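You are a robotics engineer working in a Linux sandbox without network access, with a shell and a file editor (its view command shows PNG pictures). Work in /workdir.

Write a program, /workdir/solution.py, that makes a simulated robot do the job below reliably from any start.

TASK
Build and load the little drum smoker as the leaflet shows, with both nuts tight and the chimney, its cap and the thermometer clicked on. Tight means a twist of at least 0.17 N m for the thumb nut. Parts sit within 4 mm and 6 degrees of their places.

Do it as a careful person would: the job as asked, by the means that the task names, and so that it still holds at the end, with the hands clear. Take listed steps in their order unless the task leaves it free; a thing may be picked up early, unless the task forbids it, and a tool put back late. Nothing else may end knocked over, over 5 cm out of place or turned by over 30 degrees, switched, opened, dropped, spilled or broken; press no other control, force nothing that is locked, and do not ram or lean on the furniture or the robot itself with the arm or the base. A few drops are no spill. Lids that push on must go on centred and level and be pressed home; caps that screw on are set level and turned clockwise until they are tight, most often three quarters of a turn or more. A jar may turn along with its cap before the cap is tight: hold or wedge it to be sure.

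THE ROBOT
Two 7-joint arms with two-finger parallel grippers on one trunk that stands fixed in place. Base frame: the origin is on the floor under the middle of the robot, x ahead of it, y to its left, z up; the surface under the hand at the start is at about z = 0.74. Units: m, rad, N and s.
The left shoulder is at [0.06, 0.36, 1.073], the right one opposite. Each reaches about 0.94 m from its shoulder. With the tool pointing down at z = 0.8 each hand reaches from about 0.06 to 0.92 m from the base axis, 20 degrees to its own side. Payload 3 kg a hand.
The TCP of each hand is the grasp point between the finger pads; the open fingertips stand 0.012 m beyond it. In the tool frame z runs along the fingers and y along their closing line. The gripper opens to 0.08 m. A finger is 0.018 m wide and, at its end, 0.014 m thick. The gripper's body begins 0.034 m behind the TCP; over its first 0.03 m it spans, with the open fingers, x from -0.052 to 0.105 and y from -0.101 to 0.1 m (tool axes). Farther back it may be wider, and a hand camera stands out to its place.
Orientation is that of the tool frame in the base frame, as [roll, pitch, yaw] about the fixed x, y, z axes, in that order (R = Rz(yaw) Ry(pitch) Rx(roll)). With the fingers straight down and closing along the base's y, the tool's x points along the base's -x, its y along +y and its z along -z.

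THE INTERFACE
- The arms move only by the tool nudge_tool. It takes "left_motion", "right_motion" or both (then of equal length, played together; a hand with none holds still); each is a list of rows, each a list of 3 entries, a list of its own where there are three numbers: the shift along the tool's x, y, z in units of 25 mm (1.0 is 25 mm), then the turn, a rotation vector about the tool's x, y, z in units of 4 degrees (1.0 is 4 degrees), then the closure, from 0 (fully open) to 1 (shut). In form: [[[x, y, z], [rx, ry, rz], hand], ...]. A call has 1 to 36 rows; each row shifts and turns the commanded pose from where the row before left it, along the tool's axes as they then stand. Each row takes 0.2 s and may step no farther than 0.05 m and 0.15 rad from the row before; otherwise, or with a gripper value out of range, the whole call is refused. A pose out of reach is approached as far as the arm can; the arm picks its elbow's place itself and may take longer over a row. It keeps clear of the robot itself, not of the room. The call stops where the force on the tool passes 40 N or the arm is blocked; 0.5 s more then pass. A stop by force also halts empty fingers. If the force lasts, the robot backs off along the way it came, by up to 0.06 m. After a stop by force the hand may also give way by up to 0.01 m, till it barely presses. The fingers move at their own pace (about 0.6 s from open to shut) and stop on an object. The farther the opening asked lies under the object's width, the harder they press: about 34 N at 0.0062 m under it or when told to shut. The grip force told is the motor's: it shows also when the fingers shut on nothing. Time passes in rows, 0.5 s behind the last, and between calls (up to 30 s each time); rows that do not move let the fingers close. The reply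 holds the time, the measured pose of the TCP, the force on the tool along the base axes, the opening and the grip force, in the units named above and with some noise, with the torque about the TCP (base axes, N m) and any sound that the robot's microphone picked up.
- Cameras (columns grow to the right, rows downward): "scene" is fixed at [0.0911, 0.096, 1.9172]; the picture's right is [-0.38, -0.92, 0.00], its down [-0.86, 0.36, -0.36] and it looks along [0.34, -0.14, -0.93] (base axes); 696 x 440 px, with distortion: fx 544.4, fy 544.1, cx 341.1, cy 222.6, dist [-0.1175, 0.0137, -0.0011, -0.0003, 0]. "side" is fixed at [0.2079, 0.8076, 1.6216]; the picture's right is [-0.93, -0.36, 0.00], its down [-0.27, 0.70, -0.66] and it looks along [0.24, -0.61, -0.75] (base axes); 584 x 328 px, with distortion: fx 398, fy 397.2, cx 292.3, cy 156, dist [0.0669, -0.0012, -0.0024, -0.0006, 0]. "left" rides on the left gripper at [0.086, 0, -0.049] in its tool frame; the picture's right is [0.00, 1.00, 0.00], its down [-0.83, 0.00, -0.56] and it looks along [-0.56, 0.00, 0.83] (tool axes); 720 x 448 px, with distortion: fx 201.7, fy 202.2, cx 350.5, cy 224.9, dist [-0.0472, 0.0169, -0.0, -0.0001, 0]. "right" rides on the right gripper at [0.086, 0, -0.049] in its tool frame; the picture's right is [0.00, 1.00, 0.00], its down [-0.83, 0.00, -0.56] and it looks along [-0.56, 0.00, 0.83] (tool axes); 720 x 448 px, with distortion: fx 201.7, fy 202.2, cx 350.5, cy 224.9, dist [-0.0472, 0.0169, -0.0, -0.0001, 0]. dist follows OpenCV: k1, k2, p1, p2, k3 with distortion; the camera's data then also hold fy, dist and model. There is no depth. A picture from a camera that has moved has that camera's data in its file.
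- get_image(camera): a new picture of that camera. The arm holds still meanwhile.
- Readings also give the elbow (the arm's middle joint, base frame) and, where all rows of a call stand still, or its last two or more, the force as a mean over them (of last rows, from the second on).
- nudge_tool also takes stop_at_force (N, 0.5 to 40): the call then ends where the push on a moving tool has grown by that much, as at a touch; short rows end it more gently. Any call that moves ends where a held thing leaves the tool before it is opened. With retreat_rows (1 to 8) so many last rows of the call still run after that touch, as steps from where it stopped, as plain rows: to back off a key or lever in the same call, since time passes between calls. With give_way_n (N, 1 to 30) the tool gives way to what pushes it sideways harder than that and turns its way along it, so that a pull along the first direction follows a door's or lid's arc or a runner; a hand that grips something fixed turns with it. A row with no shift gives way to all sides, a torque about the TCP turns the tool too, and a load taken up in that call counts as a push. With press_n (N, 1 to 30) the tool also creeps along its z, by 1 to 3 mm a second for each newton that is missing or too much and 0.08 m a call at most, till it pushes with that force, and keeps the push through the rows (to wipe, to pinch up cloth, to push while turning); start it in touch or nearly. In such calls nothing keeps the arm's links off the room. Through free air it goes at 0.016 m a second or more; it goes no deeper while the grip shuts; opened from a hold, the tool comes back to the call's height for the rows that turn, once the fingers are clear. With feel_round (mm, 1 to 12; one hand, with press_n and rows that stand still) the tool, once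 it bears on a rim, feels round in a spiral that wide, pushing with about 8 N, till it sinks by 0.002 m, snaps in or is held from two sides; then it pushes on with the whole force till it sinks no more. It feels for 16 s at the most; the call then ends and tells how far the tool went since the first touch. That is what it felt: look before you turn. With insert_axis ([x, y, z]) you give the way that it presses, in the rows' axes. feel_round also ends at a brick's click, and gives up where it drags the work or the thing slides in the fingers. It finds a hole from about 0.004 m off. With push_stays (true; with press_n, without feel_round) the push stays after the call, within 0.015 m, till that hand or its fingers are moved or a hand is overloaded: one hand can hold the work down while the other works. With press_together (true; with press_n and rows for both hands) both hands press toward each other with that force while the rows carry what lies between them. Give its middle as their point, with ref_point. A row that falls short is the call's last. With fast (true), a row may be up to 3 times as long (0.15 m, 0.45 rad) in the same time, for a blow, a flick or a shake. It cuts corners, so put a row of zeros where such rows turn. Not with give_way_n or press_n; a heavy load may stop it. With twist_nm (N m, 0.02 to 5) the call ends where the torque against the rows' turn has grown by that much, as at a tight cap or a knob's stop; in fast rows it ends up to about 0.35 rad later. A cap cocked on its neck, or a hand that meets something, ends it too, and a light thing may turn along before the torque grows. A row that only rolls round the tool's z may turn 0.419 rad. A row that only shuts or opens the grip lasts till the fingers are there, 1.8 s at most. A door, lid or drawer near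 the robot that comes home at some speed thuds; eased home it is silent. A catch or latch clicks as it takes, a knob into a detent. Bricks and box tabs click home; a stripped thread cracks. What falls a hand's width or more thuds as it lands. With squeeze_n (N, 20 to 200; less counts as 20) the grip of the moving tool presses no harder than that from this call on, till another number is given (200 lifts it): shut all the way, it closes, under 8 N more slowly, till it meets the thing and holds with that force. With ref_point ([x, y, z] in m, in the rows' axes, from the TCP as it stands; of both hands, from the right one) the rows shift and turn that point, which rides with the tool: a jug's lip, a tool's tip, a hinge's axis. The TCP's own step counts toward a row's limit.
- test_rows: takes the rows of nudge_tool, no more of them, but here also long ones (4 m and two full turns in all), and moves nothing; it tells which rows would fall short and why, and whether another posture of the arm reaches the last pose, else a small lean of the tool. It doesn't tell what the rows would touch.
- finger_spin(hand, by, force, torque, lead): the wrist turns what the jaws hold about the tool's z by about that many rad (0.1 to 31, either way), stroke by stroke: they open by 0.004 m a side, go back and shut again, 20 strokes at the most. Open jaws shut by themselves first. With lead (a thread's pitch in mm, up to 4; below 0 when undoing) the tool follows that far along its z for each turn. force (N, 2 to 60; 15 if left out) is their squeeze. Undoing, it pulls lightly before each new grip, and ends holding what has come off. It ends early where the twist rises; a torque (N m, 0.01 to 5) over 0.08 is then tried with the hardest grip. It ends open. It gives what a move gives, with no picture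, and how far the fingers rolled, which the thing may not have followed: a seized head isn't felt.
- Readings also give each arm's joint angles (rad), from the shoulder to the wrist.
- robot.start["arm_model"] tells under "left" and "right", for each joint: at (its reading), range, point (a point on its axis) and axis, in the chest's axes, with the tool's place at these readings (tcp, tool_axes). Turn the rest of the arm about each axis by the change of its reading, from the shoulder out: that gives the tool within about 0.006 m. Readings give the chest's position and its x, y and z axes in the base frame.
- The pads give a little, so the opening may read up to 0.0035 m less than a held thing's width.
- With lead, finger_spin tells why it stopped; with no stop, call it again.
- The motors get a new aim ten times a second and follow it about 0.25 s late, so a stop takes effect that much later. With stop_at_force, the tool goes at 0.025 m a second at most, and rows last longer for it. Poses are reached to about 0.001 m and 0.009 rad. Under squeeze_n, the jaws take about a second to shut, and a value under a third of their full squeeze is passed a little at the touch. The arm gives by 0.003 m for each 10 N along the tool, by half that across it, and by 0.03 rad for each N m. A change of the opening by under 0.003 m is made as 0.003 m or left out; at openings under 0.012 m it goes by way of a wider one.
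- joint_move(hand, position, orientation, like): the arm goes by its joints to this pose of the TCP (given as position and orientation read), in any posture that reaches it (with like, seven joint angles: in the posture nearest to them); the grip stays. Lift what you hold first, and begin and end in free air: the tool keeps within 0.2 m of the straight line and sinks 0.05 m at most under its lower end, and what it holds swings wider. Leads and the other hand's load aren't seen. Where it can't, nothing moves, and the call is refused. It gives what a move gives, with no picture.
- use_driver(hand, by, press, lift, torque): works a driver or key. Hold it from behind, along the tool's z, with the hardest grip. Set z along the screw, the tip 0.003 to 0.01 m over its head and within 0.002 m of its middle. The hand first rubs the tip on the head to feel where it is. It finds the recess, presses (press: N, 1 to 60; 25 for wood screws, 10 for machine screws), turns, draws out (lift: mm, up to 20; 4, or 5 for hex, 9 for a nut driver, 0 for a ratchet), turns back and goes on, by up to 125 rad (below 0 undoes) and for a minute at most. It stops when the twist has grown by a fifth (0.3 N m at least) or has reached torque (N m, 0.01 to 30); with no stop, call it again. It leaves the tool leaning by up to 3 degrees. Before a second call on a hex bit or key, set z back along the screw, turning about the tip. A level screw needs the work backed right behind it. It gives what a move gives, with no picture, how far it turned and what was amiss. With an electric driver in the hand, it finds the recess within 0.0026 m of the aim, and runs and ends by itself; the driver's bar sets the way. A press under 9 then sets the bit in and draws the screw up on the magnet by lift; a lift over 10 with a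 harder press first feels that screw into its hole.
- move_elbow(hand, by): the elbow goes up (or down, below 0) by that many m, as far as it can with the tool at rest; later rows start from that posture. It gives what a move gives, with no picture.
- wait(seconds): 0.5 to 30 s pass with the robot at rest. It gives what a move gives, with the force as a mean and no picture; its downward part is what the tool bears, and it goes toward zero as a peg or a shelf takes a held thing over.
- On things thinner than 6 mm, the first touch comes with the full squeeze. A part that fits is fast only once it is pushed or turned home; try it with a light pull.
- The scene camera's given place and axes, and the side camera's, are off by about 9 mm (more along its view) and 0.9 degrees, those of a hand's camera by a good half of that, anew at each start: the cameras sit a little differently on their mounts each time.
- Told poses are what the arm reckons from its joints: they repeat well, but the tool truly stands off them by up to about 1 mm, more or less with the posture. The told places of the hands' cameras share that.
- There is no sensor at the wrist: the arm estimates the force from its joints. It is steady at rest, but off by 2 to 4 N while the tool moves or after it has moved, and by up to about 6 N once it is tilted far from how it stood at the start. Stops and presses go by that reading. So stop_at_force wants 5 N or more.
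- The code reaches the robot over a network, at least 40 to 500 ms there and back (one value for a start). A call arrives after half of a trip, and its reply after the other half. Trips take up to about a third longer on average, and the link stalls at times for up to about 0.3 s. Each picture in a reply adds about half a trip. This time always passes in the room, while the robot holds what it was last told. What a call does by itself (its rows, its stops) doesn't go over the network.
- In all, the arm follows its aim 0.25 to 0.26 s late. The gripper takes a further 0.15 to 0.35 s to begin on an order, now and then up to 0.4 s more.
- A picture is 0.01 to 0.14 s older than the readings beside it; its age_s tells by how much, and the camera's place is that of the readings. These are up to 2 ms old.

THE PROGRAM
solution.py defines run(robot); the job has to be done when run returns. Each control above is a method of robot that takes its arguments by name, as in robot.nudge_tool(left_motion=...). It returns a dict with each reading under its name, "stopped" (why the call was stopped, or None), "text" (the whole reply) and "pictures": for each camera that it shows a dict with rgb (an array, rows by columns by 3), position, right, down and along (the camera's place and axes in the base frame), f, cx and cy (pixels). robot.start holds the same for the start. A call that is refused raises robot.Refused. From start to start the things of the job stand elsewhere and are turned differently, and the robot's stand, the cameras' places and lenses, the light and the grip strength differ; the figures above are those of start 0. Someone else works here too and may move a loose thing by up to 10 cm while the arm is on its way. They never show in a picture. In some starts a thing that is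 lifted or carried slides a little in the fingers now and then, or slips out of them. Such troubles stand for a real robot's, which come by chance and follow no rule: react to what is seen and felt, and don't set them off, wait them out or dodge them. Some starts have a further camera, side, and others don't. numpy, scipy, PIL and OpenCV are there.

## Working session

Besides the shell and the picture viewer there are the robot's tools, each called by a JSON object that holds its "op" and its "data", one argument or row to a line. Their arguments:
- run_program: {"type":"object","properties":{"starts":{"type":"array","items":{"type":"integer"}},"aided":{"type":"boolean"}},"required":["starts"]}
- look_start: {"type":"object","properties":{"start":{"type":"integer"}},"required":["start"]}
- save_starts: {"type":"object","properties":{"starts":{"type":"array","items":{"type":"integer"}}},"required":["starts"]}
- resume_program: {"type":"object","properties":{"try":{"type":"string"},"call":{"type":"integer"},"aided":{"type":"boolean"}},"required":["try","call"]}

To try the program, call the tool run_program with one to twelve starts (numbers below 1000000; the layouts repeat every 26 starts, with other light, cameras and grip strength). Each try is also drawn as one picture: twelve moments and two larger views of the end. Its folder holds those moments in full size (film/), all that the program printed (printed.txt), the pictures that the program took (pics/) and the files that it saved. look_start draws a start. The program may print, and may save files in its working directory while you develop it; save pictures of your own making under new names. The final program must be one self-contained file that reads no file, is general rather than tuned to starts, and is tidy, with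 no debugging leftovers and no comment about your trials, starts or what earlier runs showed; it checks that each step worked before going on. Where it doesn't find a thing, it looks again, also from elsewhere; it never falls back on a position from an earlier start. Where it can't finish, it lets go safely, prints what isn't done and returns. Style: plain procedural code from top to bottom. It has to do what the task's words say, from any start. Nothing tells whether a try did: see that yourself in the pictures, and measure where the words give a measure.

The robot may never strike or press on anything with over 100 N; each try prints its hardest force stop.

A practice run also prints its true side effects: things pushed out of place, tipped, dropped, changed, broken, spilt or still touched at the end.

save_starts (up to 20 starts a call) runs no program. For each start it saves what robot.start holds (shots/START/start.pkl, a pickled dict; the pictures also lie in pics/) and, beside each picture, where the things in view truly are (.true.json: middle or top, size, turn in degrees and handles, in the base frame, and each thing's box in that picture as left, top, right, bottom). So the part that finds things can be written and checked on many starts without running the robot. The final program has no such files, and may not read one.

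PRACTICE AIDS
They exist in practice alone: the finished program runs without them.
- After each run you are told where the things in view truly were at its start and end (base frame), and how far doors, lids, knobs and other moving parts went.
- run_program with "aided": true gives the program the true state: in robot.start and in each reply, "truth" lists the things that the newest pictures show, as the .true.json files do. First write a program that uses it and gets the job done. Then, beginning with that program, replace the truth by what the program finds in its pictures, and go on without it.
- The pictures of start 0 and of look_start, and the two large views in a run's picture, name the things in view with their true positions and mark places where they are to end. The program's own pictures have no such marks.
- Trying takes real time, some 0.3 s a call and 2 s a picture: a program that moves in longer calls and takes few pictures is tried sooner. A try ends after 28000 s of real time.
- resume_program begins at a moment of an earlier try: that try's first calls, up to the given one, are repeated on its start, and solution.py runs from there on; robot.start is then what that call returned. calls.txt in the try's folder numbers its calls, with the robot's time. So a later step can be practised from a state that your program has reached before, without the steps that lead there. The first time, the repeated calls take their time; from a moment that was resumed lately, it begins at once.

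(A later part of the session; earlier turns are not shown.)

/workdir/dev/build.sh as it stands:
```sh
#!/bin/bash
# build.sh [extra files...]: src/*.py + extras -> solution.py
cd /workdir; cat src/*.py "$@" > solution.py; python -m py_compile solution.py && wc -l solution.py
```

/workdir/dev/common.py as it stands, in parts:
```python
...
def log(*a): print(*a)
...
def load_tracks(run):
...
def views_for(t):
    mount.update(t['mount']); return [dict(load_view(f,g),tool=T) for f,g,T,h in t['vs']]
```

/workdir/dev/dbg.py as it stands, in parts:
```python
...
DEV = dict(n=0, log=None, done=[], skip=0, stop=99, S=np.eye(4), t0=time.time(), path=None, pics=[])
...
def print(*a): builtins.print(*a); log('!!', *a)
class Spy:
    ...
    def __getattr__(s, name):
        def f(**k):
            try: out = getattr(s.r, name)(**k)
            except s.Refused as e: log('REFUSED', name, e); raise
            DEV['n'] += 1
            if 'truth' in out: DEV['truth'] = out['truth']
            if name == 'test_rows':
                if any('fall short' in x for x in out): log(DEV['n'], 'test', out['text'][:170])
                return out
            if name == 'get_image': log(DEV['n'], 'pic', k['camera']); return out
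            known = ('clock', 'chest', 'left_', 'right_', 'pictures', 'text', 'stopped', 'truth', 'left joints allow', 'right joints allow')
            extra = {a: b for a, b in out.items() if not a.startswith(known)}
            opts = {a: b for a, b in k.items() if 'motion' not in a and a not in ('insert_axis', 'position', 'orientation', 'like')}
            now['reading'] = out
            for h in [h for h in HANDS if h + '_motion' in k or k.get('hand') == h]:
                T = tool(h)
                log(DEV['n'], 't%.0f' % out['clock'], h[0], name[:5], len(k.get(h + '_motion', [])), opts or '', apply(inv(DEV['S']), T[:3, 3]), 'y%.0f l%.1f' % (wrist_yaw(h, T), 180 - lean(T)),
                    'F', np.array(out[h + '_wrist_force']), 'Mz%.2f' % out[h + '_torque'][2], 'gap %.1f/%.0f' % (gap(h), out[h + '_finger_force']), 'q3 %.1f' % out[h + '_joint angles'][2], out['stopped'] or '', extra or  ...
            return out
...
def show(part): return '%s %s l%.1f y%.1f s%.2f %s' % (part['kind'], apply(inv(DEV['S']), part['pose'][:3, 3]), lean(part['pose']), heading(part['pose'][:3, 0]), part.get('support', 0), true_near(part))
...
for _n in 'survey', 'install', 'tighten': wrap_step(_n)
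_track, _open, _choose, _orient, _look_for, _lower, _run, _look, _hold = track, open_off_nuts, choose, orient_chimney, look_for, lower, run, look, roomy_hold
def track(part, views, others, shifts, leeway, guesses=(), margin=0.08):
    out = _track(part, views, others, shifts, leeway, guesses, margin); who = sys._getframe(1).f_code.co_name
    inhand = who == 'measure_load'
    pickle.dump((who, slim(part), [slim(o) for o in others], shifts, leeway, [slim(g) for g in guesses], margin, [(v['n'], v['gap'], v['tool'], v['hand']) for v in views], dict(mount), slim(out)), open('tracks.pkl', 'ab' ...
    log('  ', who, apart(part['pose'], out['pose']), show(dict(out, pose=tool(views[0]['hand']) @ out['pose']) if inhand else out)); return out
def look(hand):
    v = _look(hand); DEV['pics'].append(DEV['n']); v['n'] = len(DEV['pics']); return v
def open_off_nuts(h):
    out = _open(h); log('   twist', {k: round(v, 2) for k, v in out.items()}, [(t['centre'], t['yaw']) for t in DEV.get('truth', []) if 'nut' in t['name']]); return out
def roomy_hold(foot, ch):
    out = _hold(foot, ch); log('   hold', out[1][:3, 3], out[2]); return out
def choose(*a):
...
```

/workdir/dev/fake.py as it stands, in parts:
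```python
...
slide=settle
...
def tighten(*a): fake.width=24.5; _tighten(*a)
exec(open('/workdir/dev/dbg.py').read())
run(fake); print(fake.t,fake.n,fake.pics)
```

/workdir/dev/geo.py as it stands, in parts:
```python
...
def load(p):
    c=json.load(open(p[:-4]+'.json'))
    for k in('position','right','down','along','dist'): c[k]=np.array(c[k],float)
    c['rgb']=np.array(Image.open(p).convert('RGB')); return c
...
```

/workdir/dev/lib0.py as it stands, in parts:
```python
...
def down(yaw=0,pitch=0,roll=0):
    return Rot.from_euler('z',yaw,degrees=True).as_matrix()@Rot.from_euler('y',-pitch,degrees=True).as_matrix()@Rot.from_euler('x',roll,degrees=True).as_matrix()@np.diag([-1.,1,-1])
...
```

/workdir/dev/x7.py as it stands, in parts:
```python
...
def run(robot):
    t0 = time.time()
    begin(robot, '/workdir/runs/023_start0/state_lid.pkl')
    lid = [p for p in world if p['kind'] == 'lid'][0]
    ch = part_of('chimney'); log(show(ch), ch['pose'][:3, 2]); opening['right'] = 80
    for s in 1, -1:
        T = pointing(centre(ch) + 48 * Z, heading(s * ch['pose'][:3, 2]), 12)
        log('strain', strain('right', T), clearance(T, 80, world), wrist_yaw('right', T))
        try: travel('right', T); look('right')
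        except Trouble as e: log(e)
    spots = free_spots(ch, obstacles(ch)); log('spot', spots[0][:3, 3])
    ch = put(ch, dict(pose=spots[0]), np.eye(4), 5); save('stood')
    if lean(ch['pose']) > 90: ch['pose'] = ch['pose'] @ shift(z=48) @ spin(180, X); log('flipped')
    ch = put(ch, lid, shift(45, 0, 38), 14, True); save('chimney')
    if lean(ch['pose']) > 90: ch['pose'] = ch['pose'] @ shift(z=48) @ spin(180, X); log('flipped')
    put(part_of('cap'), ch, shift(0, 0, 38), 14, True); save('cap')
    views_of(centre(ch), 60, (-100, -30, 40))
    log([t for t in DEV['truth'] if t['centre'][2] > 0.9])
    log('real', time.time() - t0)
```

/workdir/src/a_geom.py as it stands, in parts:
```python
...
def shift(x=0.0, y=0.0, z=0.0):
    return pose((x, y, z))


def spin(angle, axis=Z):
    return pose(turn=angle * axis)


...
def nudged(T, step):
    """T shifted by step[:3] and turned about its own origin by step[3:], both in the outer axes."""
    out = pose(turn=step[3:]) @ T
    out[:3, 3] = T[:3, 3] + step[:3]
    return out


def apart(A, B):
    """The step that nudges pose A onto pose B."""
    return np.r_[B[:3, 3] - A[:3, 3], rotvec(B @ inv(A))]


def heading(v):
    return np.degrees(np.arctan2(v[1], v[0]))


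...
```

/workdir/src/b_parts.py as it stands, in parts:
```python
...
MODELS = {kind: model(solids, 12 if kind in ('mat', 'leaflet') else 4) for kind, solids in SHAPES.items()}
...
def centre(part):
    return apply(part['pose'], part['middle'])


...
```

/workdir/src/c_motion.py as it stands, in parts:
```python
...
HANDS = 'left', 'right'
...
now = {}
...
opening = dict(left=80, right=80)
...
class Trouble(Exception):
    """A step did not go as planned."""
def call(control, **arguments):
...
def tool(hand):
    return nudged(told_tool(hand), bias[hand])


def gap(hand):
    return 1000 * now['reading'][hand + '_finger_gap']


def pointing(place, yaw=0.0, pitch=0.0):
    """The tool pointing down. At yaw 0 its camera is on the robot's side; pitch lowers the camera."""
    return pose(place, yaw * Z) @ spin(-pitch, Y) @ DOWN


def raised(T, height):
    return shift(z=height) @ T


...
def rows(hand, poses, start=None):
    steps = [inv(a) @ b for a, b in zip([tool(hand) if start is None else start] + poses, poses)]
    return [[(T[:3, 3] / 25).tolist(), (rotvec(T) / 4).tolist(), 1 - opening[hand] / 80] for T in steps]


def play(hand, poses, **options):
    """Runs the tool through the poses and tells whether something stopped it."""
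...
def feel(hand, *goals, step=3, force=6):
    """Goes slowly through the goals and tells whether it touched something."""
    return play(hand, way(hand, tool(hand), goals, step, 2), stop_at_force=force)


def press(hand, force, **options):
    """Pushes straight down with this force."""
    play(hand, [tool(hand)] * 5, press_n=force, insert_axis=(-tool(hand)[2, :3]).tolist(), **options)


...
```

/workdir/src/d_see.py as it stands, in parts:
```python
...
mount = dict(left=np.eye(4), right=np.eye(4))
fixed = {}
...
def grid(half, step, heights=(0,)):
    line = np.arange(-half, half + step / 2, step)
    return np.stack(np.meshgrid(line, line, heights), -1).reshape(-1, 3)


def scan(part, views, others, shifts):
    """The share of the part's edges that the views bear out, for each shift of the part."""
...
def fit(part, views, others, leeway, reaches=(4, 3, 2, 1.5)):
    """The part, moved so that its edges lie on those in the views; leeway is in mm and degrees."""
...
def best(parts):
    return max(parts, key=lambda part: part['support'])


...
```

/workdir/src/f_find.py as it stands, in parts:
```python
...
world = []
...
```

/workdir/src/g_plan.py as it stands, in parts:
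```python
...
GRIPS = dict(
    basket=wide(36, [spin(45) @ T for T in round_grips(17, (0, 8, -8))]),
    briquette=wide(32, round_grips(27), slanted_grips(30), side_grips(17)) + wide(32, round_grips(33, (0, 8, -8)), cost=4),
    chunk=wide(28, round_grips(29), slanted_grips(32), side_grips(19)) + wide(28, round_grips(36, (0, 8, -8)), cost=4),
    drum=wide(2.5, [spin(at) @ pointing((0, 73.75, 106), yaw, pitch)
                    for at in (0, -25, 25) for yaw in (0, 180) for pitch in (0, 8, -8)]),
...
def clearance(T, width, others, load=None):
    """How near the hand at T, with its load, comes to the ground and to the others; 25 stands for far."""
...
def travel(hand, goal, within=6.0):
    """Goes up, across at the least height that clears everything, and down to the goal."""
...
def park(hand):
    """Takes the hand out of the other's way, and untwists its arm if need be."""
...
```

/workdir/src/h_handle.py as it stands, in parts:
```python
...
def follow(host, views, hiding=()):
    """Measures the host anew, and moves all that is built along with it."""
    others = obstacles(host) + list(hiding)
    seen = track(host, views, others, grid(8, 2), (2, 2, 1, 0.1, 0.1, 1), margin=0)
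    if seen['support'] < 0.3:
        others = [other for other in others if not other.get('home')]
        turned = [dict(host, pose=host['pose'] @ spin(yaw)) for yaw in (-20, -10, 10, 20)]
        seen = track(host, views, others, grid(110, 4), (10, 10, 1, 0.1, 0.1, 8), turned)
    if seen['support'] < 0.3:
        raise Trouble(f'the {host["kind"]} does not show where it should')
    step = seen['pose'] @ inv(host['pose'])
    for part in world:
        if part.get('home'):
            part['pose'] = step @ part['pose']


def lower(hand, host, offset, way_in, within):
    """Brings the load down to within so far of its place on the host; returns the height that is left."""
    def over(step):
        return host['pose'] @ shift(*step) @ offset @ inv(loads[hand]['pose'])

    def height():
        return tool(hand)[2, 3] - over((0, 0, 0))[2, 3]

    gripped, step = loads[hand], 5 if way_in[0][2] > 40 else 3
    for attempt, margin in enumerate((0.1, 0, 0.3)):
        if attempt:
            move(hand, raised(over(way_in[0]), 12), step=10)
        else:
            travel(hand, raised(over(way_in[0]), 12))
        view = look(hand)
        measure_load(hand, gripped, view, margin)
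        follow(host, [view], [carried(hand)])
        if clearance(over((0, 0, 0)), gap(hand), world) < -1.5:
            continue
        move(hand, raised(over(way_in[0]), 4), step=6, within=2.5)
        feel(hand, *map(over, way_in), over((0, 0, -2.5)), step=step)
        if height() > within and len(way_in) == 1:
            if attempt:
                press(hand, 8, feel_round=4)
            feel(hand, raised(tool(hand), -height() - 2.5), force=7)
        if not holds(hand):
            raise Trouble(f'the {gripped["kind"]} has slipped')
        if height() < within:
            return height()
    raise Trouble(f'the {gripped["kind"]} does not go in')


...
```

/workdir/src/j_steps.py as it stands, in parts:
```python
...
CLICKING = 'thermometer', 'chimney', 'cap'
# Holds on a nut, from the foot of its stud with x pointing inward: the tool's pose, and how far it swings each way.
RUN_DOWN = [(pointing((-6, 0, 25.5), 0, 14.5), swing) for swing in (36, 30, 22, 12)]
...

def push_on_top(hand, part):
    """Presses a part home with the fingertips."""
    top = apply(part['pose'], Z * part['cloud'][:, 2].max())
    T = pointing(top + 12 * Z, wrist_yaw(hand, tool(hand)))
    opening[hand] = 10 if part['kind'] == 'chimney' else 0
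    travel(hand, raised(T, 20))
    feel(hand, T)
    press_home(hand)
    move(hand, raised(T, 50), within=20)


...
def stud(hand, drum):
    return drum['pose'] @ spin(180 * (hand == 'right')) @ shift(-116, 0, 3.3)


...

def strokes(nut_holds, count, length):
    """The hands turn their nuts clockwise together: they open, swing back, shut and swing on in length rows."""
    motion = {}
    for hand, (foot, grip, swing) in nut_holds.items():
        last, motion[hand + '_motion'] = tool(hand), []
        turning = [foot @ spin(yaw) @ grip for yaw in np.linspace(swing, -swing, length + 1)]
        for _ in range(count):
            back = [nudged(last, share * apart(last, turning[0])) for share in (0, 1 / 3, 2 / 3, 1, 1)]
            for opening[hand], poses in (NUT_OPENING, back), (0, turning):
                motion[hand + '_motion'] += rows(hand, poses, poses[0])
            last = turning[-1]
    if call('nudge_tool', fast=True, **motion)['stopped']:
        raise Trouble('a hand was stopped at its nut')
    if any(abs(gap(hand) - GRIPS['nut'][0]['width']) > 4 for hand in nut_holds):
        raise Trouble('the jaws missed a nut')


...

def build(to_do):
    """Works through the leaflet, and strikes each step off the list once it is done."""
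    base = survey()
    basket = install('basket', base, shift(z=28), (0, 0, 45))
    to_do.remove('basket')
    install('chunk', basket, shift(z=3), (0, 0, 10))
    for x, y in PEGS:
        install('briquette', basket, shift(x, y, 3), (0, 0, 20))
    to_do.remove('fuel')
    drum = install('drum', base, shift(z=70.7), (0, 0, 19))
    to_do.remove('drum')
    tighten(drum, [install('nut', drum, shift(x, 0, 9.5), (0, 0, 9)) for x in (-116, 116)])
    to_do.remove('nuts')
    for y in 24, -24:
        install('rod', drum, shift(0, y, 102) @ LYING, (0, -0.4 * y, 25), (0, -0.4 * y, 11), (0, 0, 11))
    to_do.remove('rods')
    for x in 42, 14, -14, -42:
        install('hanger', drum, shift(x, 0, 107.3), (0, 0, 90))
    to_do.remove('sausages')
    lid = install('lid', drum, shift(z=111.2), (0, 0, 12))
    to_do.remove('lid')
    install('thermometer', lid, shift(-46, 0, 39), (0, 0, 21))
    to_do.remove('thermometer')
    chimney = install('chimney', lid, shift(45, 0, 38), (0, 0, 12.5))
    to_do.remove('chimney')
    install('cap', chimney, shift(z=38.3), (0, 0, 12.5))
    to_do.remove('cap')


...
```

View /workdir/v/a.png

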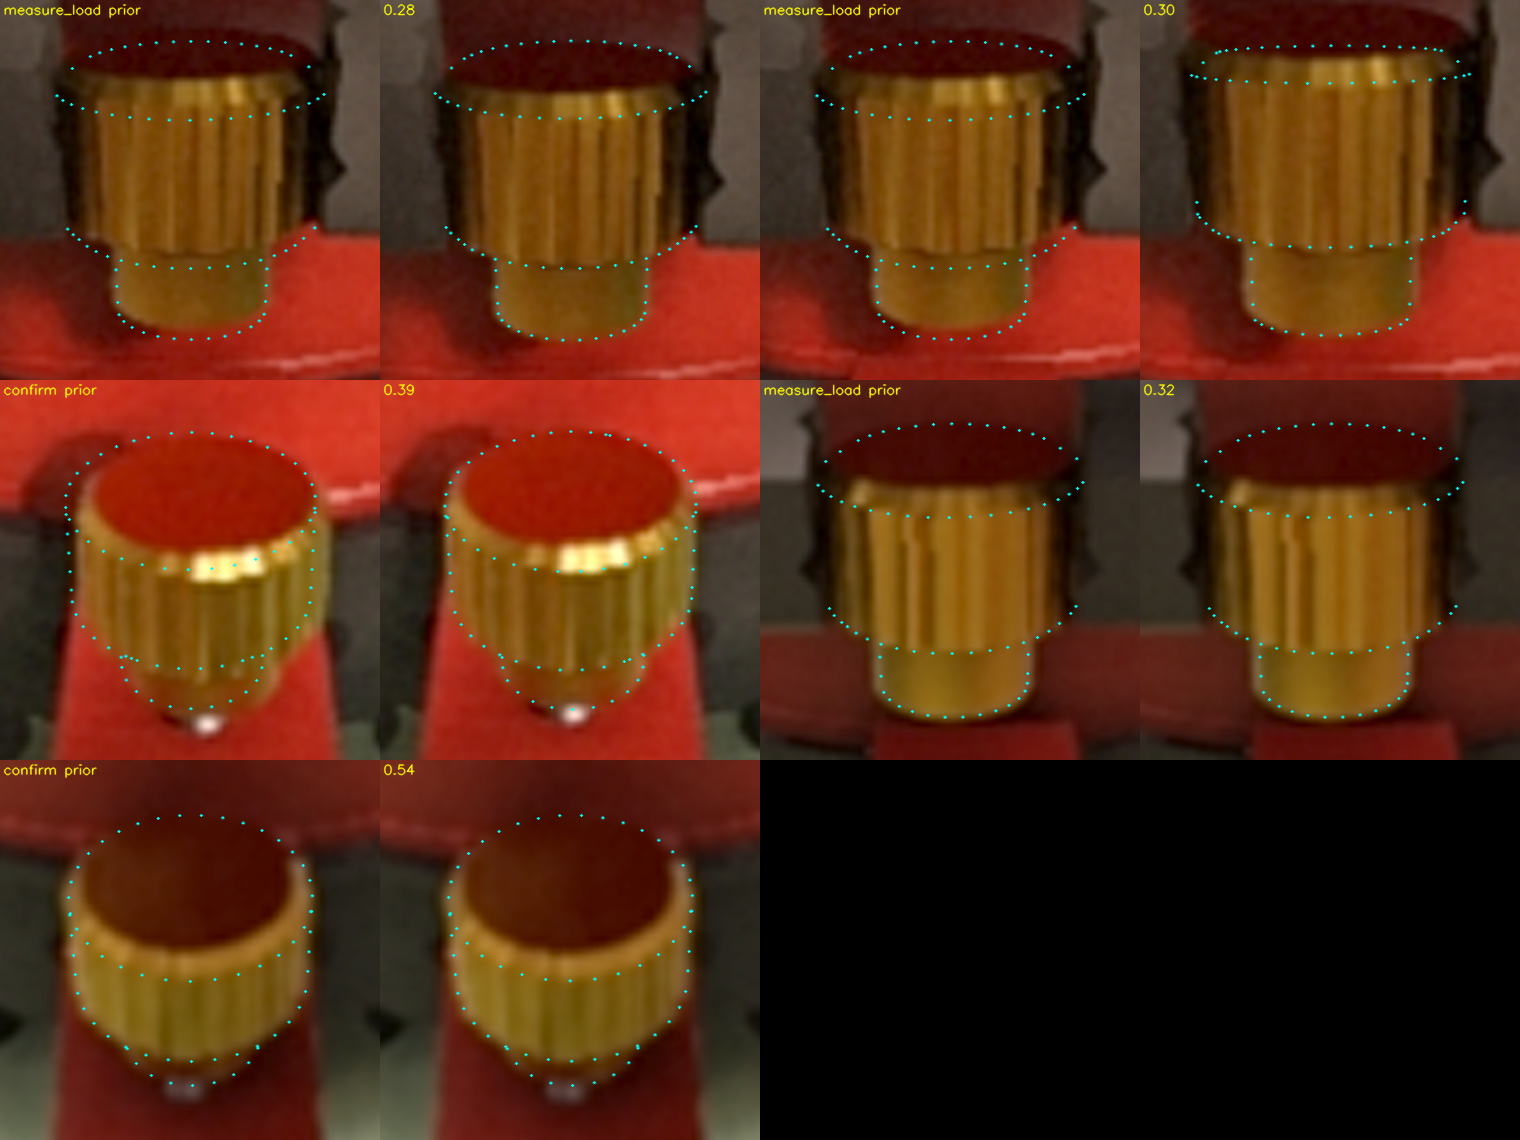

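```bash
cd /workdir/dev; cat >> common.py <<'EOF'
def load_state(run,k):
    st=pickle.load(open(glob.glob(f'/workdir/runs/{run}*')[0]+'/state_%02d.pkl'%k,'rb'))[0]; fat=lambda x:{**MODELS[x['kind']],**x} if isinstance(x,dict) else x
    world[:]=[fat(p) for p in st['world']]; fixed.update({k:fat(v) for k,v in st['fixed'].items()}); mount.update(st['mount'])
EOF
cat > v2.py <<'EOF'
exec(open("/workdir/dev/common.py").read())
load_state('026',9); drum=[p for p in world if p['kind']=='drum'][0]
others=[p for p in world if p['kind']!='nut']
for h in HANDS:
  foot=stud(h,drum); print(h,np.arange(-48,49,8))
  for x,z,p in (-6,25.5,14.5),(-4,25.5,16),(-4,25.5,18),(-3,25.5,19),(-2,20.5,19),(-3,21.5,16.5),(-3,23,18),(-2.5,23,20),(-3,23,22):
    print((x,z,p),' '.join('%4.1f'%clearance(foot@spin(y)@pointing((x,0,z),0,p),33,others) for y in range(-48,49,8)))
EOF
python v2.py
```

```text
left [-48 -40 -32 -24 -16  -8   0   8  16  24  32  40  48]
(-6, 25.5, 14.5) -6.5  3.4  3.2  3.0  4.3  6.5  7.6  6.5  4.3  3.0  3.2  3.2 -6.5
(-4, 25.5, 16) -6.6  2.6  2.8  2.4  3.0  5.1  5.6  5.4  2.9  1.8  1.8  0.4 -6.6
(-4, 25.5, 18) -5.5  4.2  0.6 -0.6 -0.0  3.1  3.9  3.7 -0.1 -1.5 -1.5 -1.9 -5.5
(-3, 25.5, 19) -5.6  4.1 -1.0 -2.5 -1.9  2.9  3.0  2.7 -2.0 -3.5 -3.4 -1.8 -5.6
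(-2, 20.5, 19) -6.2  3.2 -1.0 -5.3 -3.0  2.3  2.1  2.0 -3.0 -6.7 -5.0 -4.5 -6.2
(-3, 21.5, 16.5) -6.9  2.0 -1.0 -2.3 -1.8  2.7  2.2  1.9 -1.9 -3.2 -3.1 -0.8 -6.9
(-3, 23, 18) -5.7  3.5 -1.0 -3.3 -2.4  2.9  2.9  2.6 -2.5 -4.2 -4.2 -1.7 -5.7
(-2.5, 23, 20) -4.4  4.8 -1.0 -4.7 -2.3  2.9  2.8  2.5 -2.1 -6.2 -5.0 -3.8 -4.4
(-3, 23, 22) -3.3  5.5 -1.0 -3.8 -2.3  0.8  0.6  0.5 -2.1 -5.2 -5.0 -7.0 -6.6
right [-48 -40 -32 -24 -16  -8   0   8  16  24  32  40  48]
(-6, 25.5, 14.5) -6.5  3.4  3.2  3.0  4.3  6.5  7.6  6.5  4.3  3.0  3.2  3.4 -6.5
(-4, 25.5, 16) -6.6  2.6  2.8  2.4  3.5  5.8  6.9  5.8  3.5  2.4  2.8  2.6 -6.6
(-4, 25.5, 18) -5.5  4.2  3.7  3.9  5.4  7.6  8.7  7.6  5.4  3.9  3.7  4.2 -5.5
(-3, 25.5, 19) -5.6  4.1  3.8  4.0  5.4  7.7  8.8  7.7  5.4  4.0  3.8  4.1 -5.6
(-2, 20.5, 19) -6.2  3.2  3.1  3.0  4.4  6.2  6.4  6.2  4.4  3.0  3.1  3.2 -6.2
(-3, 21.5, 16.5) -6.9  2.0  2.4  1.9  3.0  5.2  6.3  5.2  3.0  1.9  2.4  2.0 -6.9
(-3, 23, 18) -5.7  3.5  3.4  3.4  4.7  6.8  7.9  6.8  4.7  3.4  3.4  3.5 -5.7
(-2.5, 23, 20) -4.4  4.8  4.2  4.5  5.9  8.2  8.7  8.2  5.9  4.5  4.2  4.8 -4.4
(-3, 23, 22) -3.3  6.5  6.2  6.9  8.3  8.4  8.5  8.4  8.3  6.9  6.2  6.5 -3.3
```

```bash
cd /workdir; python - <<'EOF'
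p='src/j_steps.py'; s=open(p).read()
a=s.index("# Holds on a nut"); b=s.index("def push_on_top")
s=s[:a]+'''# The tool's poses on a nut, from the foot of its stud with x pointing inward; the best centred come first.
NUT_HOLDS = [pointing((x, 0, z), 0, pitch) for x, z, pitch in (
    (-2, 20.5, 19), (-3, 21.5, 16.5), (-3, 25.5, 19), (-4, 25.5, 16), (-5, 22, 14), (-5, 25.5, 15), (-6, 25.5, 14.5))]
NUT_OPENING = 33
FREE_THREAD = 2020


'''+s[b:]
a=s.index("def roomy_hold"); b=s.index("def build(")
s=s[:a]+'''def nut_hold(foot, swing):
    """The first hold that keeps the hand off the drum and the rack through this swing, and the room it leaves."""
    others = [part for part in world if part['kind'] != 'nut']
    rooms = [min(clearance(foot @ spin(yaw) @ hold, NUT_OPENING, others) for yaw in np.linspace(-swing, swing, 9))
             for hold in NUT_HOLDS]
    k = np.argmax(np.minimum(rooms, 2.2))
    return NUT_HOLDS[k], rooms[k]


def sweeps(feet, swing, length):
    """For each hand the poses of one clockwise stroke of length rows, and its angle: twice the swing, if that fits."""
    holds = {hand: nut_hold(foot, swing) for hand, foot in feet.items()}
    if swing > 12 and min(room for _, room in holds.values()) < 1.5:
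        return sweeps(feet, swing - 6, length)
    yaws = np.linspace(swing, -swing, length + 1)
    return {hand: [feet[hand] @ spin(yaw) @ holds[hand][0] for yaw in yaws] for hand in feet}, 2 * swing


def strokes(sweep, count):
    """The hands turn their nuts together: count times they open, swing back, shut and swing on."""
    motion = {}
    for hand, turning in sweep.items():
        last, motion[hand + '_motion'] = tool(hand), []
        for _ in range(count):
            back = [nudged(last, share * apart(last, turning[0])) for share in (0, 1 / 3, 2 / 3, 1, 1)]
            for opening[hand], poses in (NUT_OPENING, back), (0, turning):
                motion[hand + '_motion'] += rows(hand, poses, poses[0])
            last = turning[-1]
    if call('nudge_tool', fast=True, **motion)['stopped']:
        raise Trouble('a hand was stopped at its nut')
    if any(abs(gap(hand) - GRIPS['nut'][0]['width']) > 2 for hand in sweep):
        raise Trouble('the jaws missed a nut')


def run_down(feet, swing, thread):
    """Turns the nuts by quick strokes for as far as thread['left'] allows, and counts that down."""
    sweep, stroke = sweeps(feet, swing, 3)
    while thread['left'] >= stroke:
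        count = min(4, thread['left'] // stroke)
        thread['left'] -= count * stroke
        strokes(sweep, count)


def twist(hand, foot):
    """The torque in N m about the stud that the arm reckons."""
    lever = (tool(hand) - foot)[:3, 3] / 1000
    return now['reading'][hand + '_torque'][2] + np.cross(lever, now['reading'][hand + '_wrist_force'])[2]


def open_off_nuts(feet):
    """Opens the jaws; returns for each hand the twist that it bore till then."""
    loaded = {hand: twist(hand, foot) for hand, foot in feet.items()}
    opening.update({hand: NUT_OPENING for hand in feet})
    call('nudge_tool', **{hand + '_motion': rows(hand, [tool(hand)]) for hand in feet})
    return {hand: loaded[hand] - twist(hand, foot) for hand, foot in feet.items()}


def reach_nuts(drum):
    """Brings each hand down round the nut on its side; returns the feet of the studs."""
    for hand in HANDS:
        if np.linalg.norm((tool(hand) - stud(hand, drum))[:2, 3]) > 60:
            park(hand)
    hold, feet = NUT_HOLDS[-1], {}
    for hand in HANDS:
        opening[hand] = NUT_OPENING + 4
        travel(hand, raised(stud(hand, drum) @ hold, 45))
        follow(drum, [look(hand)])
        feet[hand] = stud(hand, drum)
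        if feel(hand, raised(feet[hand] @ hold, 30), feet[hand] @ hold, step=4, force=7):
            raise Trouble('the fingers met something beside a nut')
    return feet


def is_tight(twists):
    """Whether the nut has stood against eight long strokes in a row, in each of which the pads slid on it."""
    return len(twists) >= 8 and min(np.mean(twists[-8:-4]), np.mean(twists[-4:])) > 0.07


def tighten(drum, nuts):
    """Screws both nuts down, one with each hand, and turns on till they hold against the full grip."""
    twists, thread = {hand: [] for hand in HANDS}, dict(left=FREE_THREAD)
    for _ in range(4):
        try:
            feet = reach_nuts(drum)
            run_down(feet, 36, thread)
            for _ in range(28):
                slack = [hand for hand in HANDS if len(twists[hand]) == 0 or np.mean(twists[hand][-3:]) < 0.04 and len(twists[hand]) >= 3]
                if slack:
                    run_down({hand: feet[hand] for hand in slack}, 16, dict(left=200))
                    twists.update({hand: [] for hand in slack})
                loose = {hand: feet[hand] for hand in HANDS if not is_tight(twists[hand])}
                if loose:
                    strokes(sweeps(loose, 8, 20)[0], 1)
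                    for hand, torque in open_off_nuts(loose).items():
                        twists[hand].append(torque)
        except Trouble as trouble:
            print(f'Trying again: {trouble}.')
        for hand in HANDS:
            opening[hand] = NUT_OPENING + 4
            play(hand, [raised(tool(hand), height) for height in (0, 10, 25, 45)])
        if all(is_tight(twists[hand]) for hand in HANDS):
            for hand, nut in zip(HANDS, nuts):
                nut['pose'] = stud(hand, drum)
            return
    raise Trouble('the nuts did not come tight')


'''+s[b:]
s=s.replace("shift(z=70.7)","shift(z=70.3)")
open(p,'w').write(s)

p='src/h_handle.py'; s=open(p).read()
s=s.replace('''    if seen['support'] < 0.3:
        others = [other for other in others if not other.get('home')]
        turned = [dict(host, pose=host['pose'] @ spin(yaw)) for yaw in (-20, -10, 10, 20)]
        seen = track(host, views, others, grid(110, 4), (10, 10, 1, 0.1, 0.1, 8), turned)
''','''    if seen['support'] < 0.52:
        others, leeway = [other for other in others if not other.get('home')], (5, 5, 0.5, 0.1, 0.1, 2)
        far = fit(slide(host, views, others, grid(110, 3)), views, others, leeway)
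        turned = [slide(dict(far, pose=far['pose'] @ spin(yaw)), views, others, grid(3, 1.5)) for yaw in range(-24, 25, 2)]
        far = fit(best(turned), views, others, leeway, (3, 2, 1.5))
        seen = far if far['support'] > seen['support'] + 0.07 else seen
''')
s=s.replace("(2, 2, 1, 0.1, 0.1, 1), margin=0)","(2, 2, 0.4, 0.1, 0.1, 1), margin=0)")
s=s.replace("for attempt, margin in enumerate((0.1, 0, 0.3)):","for attempt, margin in enumerate((0.1, 0.04, 0.3)):")
s=s.replace('''            if attempt:
                press(hand, 8, feel_round=4)
''','''            press(hand, 8, feel_round=4)
''')
open(p,'w').write(s)

p='dev/dbg.py'; s=open(p).read()
s=s.replace("            try: out = getattr(s.r, name)(**k)","            t0 = time.time()\n            try: out = getattr(s.r, name)(**k)")
s=s.replace("'t%.0f' % out['clock'],","'t%.0f/%.0f' % (out['clock'], time.time() - t0),")
s=s.replace("roomy_hold\n","nut_hold\n").replace("def roomy_hold(foot, ch):\n    out = _hold(foot, ch); log('   hold', out[1][:3, 3], out[2]); return out","""def nut_hold(foot, ch):
    out = _hold(foot, ch); key = (tuple(out[0][:3, 3]), ch, round(foot[1, 3]))
    if key not in DEV: DEV[key] = 1; log('   hold', out[0][:3, 3], ch, 'room %.1f' % out[1])
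    return out
def nuts_true(): return [(np.array(t['centre']) * 1000, t['yaw']) for t in DEV.get('truth', []) if 'nut' in t['name']]
_strokes, _follow = strokes, follow
def strokes(*a):
    try: _strokes(*a)
    finally: log('   nuts', *nuts_true())
def follow(host, *a):
    T = host['pose']; _follow(host, *a)
    if np.linalg.norm(apart(T, host['pose'])) > 4: log('   HOST MOVED', apart(T, host['pose']), show(host))""")
s=s.replace("{k: round(v, 2) for k, v in out.items()}, [(t['centre'], t['yaw']) for t in DEV.get('truth', []) if 'nut' in t['name']])","{k[0]: round(float(v), 2) for k, v in out.items()})")
open(p,'w').write(s)
EOF
cat > dev/res.sh <<'EOF'
#!/bin/bash
# res.sh RUN K [STOP] [extra]: build for resuming from a saved state
f=$(ls -d /workdir/runs/$1*)/state_$(printf %02d $2).pkl
echo "DEV['path']='$f'; DEV['stop']=${3:-99}" > /tmp/res.py; /workdir/dev/build.sh dev/dbg.py /tmp/res.py $4
python -c "import pickle;print('call',pickle.load(open('$f','rb'))[1])"
EOF
chmod +x dev/res.sh
cd dev; cat > v3.py <<'EOF'
exec(open("/workdir/dev/common.py").read())
load_state('026',9)
for t in [t for t in load_tracks('026') if t['who']=='follow'][-3:]:
    vs=views_for(t); host=t['part']; host['home']=True; world[:]=[host]+t['others']; t0=time.time(); T=host['pose']; follow(host,vs)
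    print(apart(T,host['pose']),centre(host),heading(host['pose'][:3,0]),scan(host,vs,[],np.zeros((1,3))),time.time()-t0)
EOF
python v3.py; python fake.py 0 | tail -2; grep -E "hold|CLOSE" /tmp/fake/log.txt
```

```text
[-3.18 14.1   0.16  0.01 -0.   -1.4 ] [614.21  67.74 883.28] -91.91782029913793 [0.52] 0.6697962284088135
[-0.32  5.73  0.01  0.   -0.   -0.32] [616.85  67.88 883.08] -90.74807296692313 [0.42] 0.6530413627624512
[-2.94 -3.07 -0.02 -0.01 -0.   -1.81] [613.91  64.85 883.09] -92.55665418278204 [0.56] 0.6208596229553223
The smoker is built and loaded.
630.6999999999999 195 61
   hold [-6.   0.  25.5] 36 room 2.9
   hold [-2.   0.  20.5] 36 room 3.0
   hold [-4.   0.  25.5] 16 room 2.7
   hold [-2.   0.  20.5] 16 room 4.4
   hold [-3.   0.  21.5] 8 room 3.4
   hold [-2.   0.  20.5] 8 room 6.1
```

```bash
cd /workdir; sed -i "s/seen\['support'\] + 0.07/seen['support'] + 0.03/" src/h_handle.py; (cd dev; python v3.py); dev/res.sh 026 9
```

```text
[-3.18 14.1   0.16  0.01 -0.   -1.4 ] [614.21  67.74 883.28] -91.91782029913793 [0.52] 0.6581993103027344
[-2.64  5.9   0.15  0.01  0.   -1.41] [614.54  68.03 883.22] -91.83866278186049 [0.47] 0.6425917148590088
[-2.94 -3.07 -0.02 -0.01 -0.   -1.81] [613.91  64.85 883.09] -92.55665418278204 [0.56] 0.6031491756439209
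1622 solution.py
call 147
```

{"op": "resume_program", "data": {
  "try": "026_start0",
  "call": 147,
  "aided": true
}}

```text
start 0: the program ran to its end; ended at 829 s after 149 calls; force stops 0; side effects: none; picture: runs/027_start0/film.png
truly, at the start (base frame, m): charcoal basket middle [0.438, -0.307, 0.762], turned 93.0 degrees; briquette middle [0.725, -0.139, 0.769], turned -84.0 degrees; briquette middle [0.665, -0.139, 0.769], turned -124.0 degrees; briquette middle [0.551, -0.165, 0.769], turned -143.0 degrees; briquette middle [0.39, -0.141, 0.769], turned -10.0 degrees; hickory chunk middle [0.456, -0.203, 0.771], turned -74.0 degrees; smoker drum middle [0.505, 0.456, 0.812], turned -4.0 degrees; hanging rod middle [0.411, 0.12, 0.767], turned -90.0 degrees; hanging rod middle [0.466, 0.12, 0.767], turned -90.0 degrees; sausage hanger middle [0.537, 0.26, 0.817], turned 0.0 degrees; sausage hanger middle [0.577, 0.26, 0.817], turned 0.0 degrees; sausage hanger middle [0.617, 0.26, 0.817], turned 0.0 degrees; sausage hanger middle [0.657, 0.26, 0.817], turned 0.0 degrees; smoker lid middle [0.707, -0.313, 0.785], turned -146.0 degrees; thumb nut middle [0.373, 0.0, 0.763], turned 140.0 degrees; thumb nut middle [0.472, -0.005, 0.763], turned -90.0 degrees
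truly, at the end (base frame, m): charcoal basket middle [0.617, 0.057, 0.79], turned 87.0 degrees; briquette middle [0.658, 0.055, 0.8], turned -102.0 degrees; briquette middle [0.616, 0.016, 0.8], turned -173.0 degrees; briquette middle [0.62, 0.101, 0.8], turned -132.0 degrees; briquette middle [0.577, 0.06, 0.8], turned -89.0 degrees; hickory chunk middle [0.618, 0.059, 0.802], turned -77.0 degrees; smoker drum middle [0.617, 0.056, 0.882], turned -91.0 degrees; hanging rod middle [0.594, 0.056, 0.925], turned -91.0 degrees; hanging rod middle [0.641, 0.054, 0.925], turned -91.0 degrees; sausage hanger middle [0.617, 0.1, 0.897], turned -91.0 degrees; sausage hanger middle [0.618, 0.043, 0.897], turned -90.0 degrees; sausage hanger middle [0.618, 0.013, 0.897], turned -90.0 degrees; sausage hanger middle [0.617, 0.07, 0.897], turned -91.0 degrees; smoker lid middle [0.618, 0.055, 0.967], turned -91.0 degrees; thumb nut middle [0.616, -0.061, 0.837], turned 108.0 degrees; thumb nut middle [0.617, 0.171, 0.837], turned -176.0 degrees
Trying again: the left hand fell short.
Trying again: the left hand fell short.
Trying again: the left hand fell short.
Trying again: the left hand fell short.
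Trying again: the left hand fell short.
Trying again: the left hand fell short.
Trying again: the left hand fell short.
Trying again: the left hand fell short.
Stopped because the chimney could not be fitted. Not done: chimney, cap.
```

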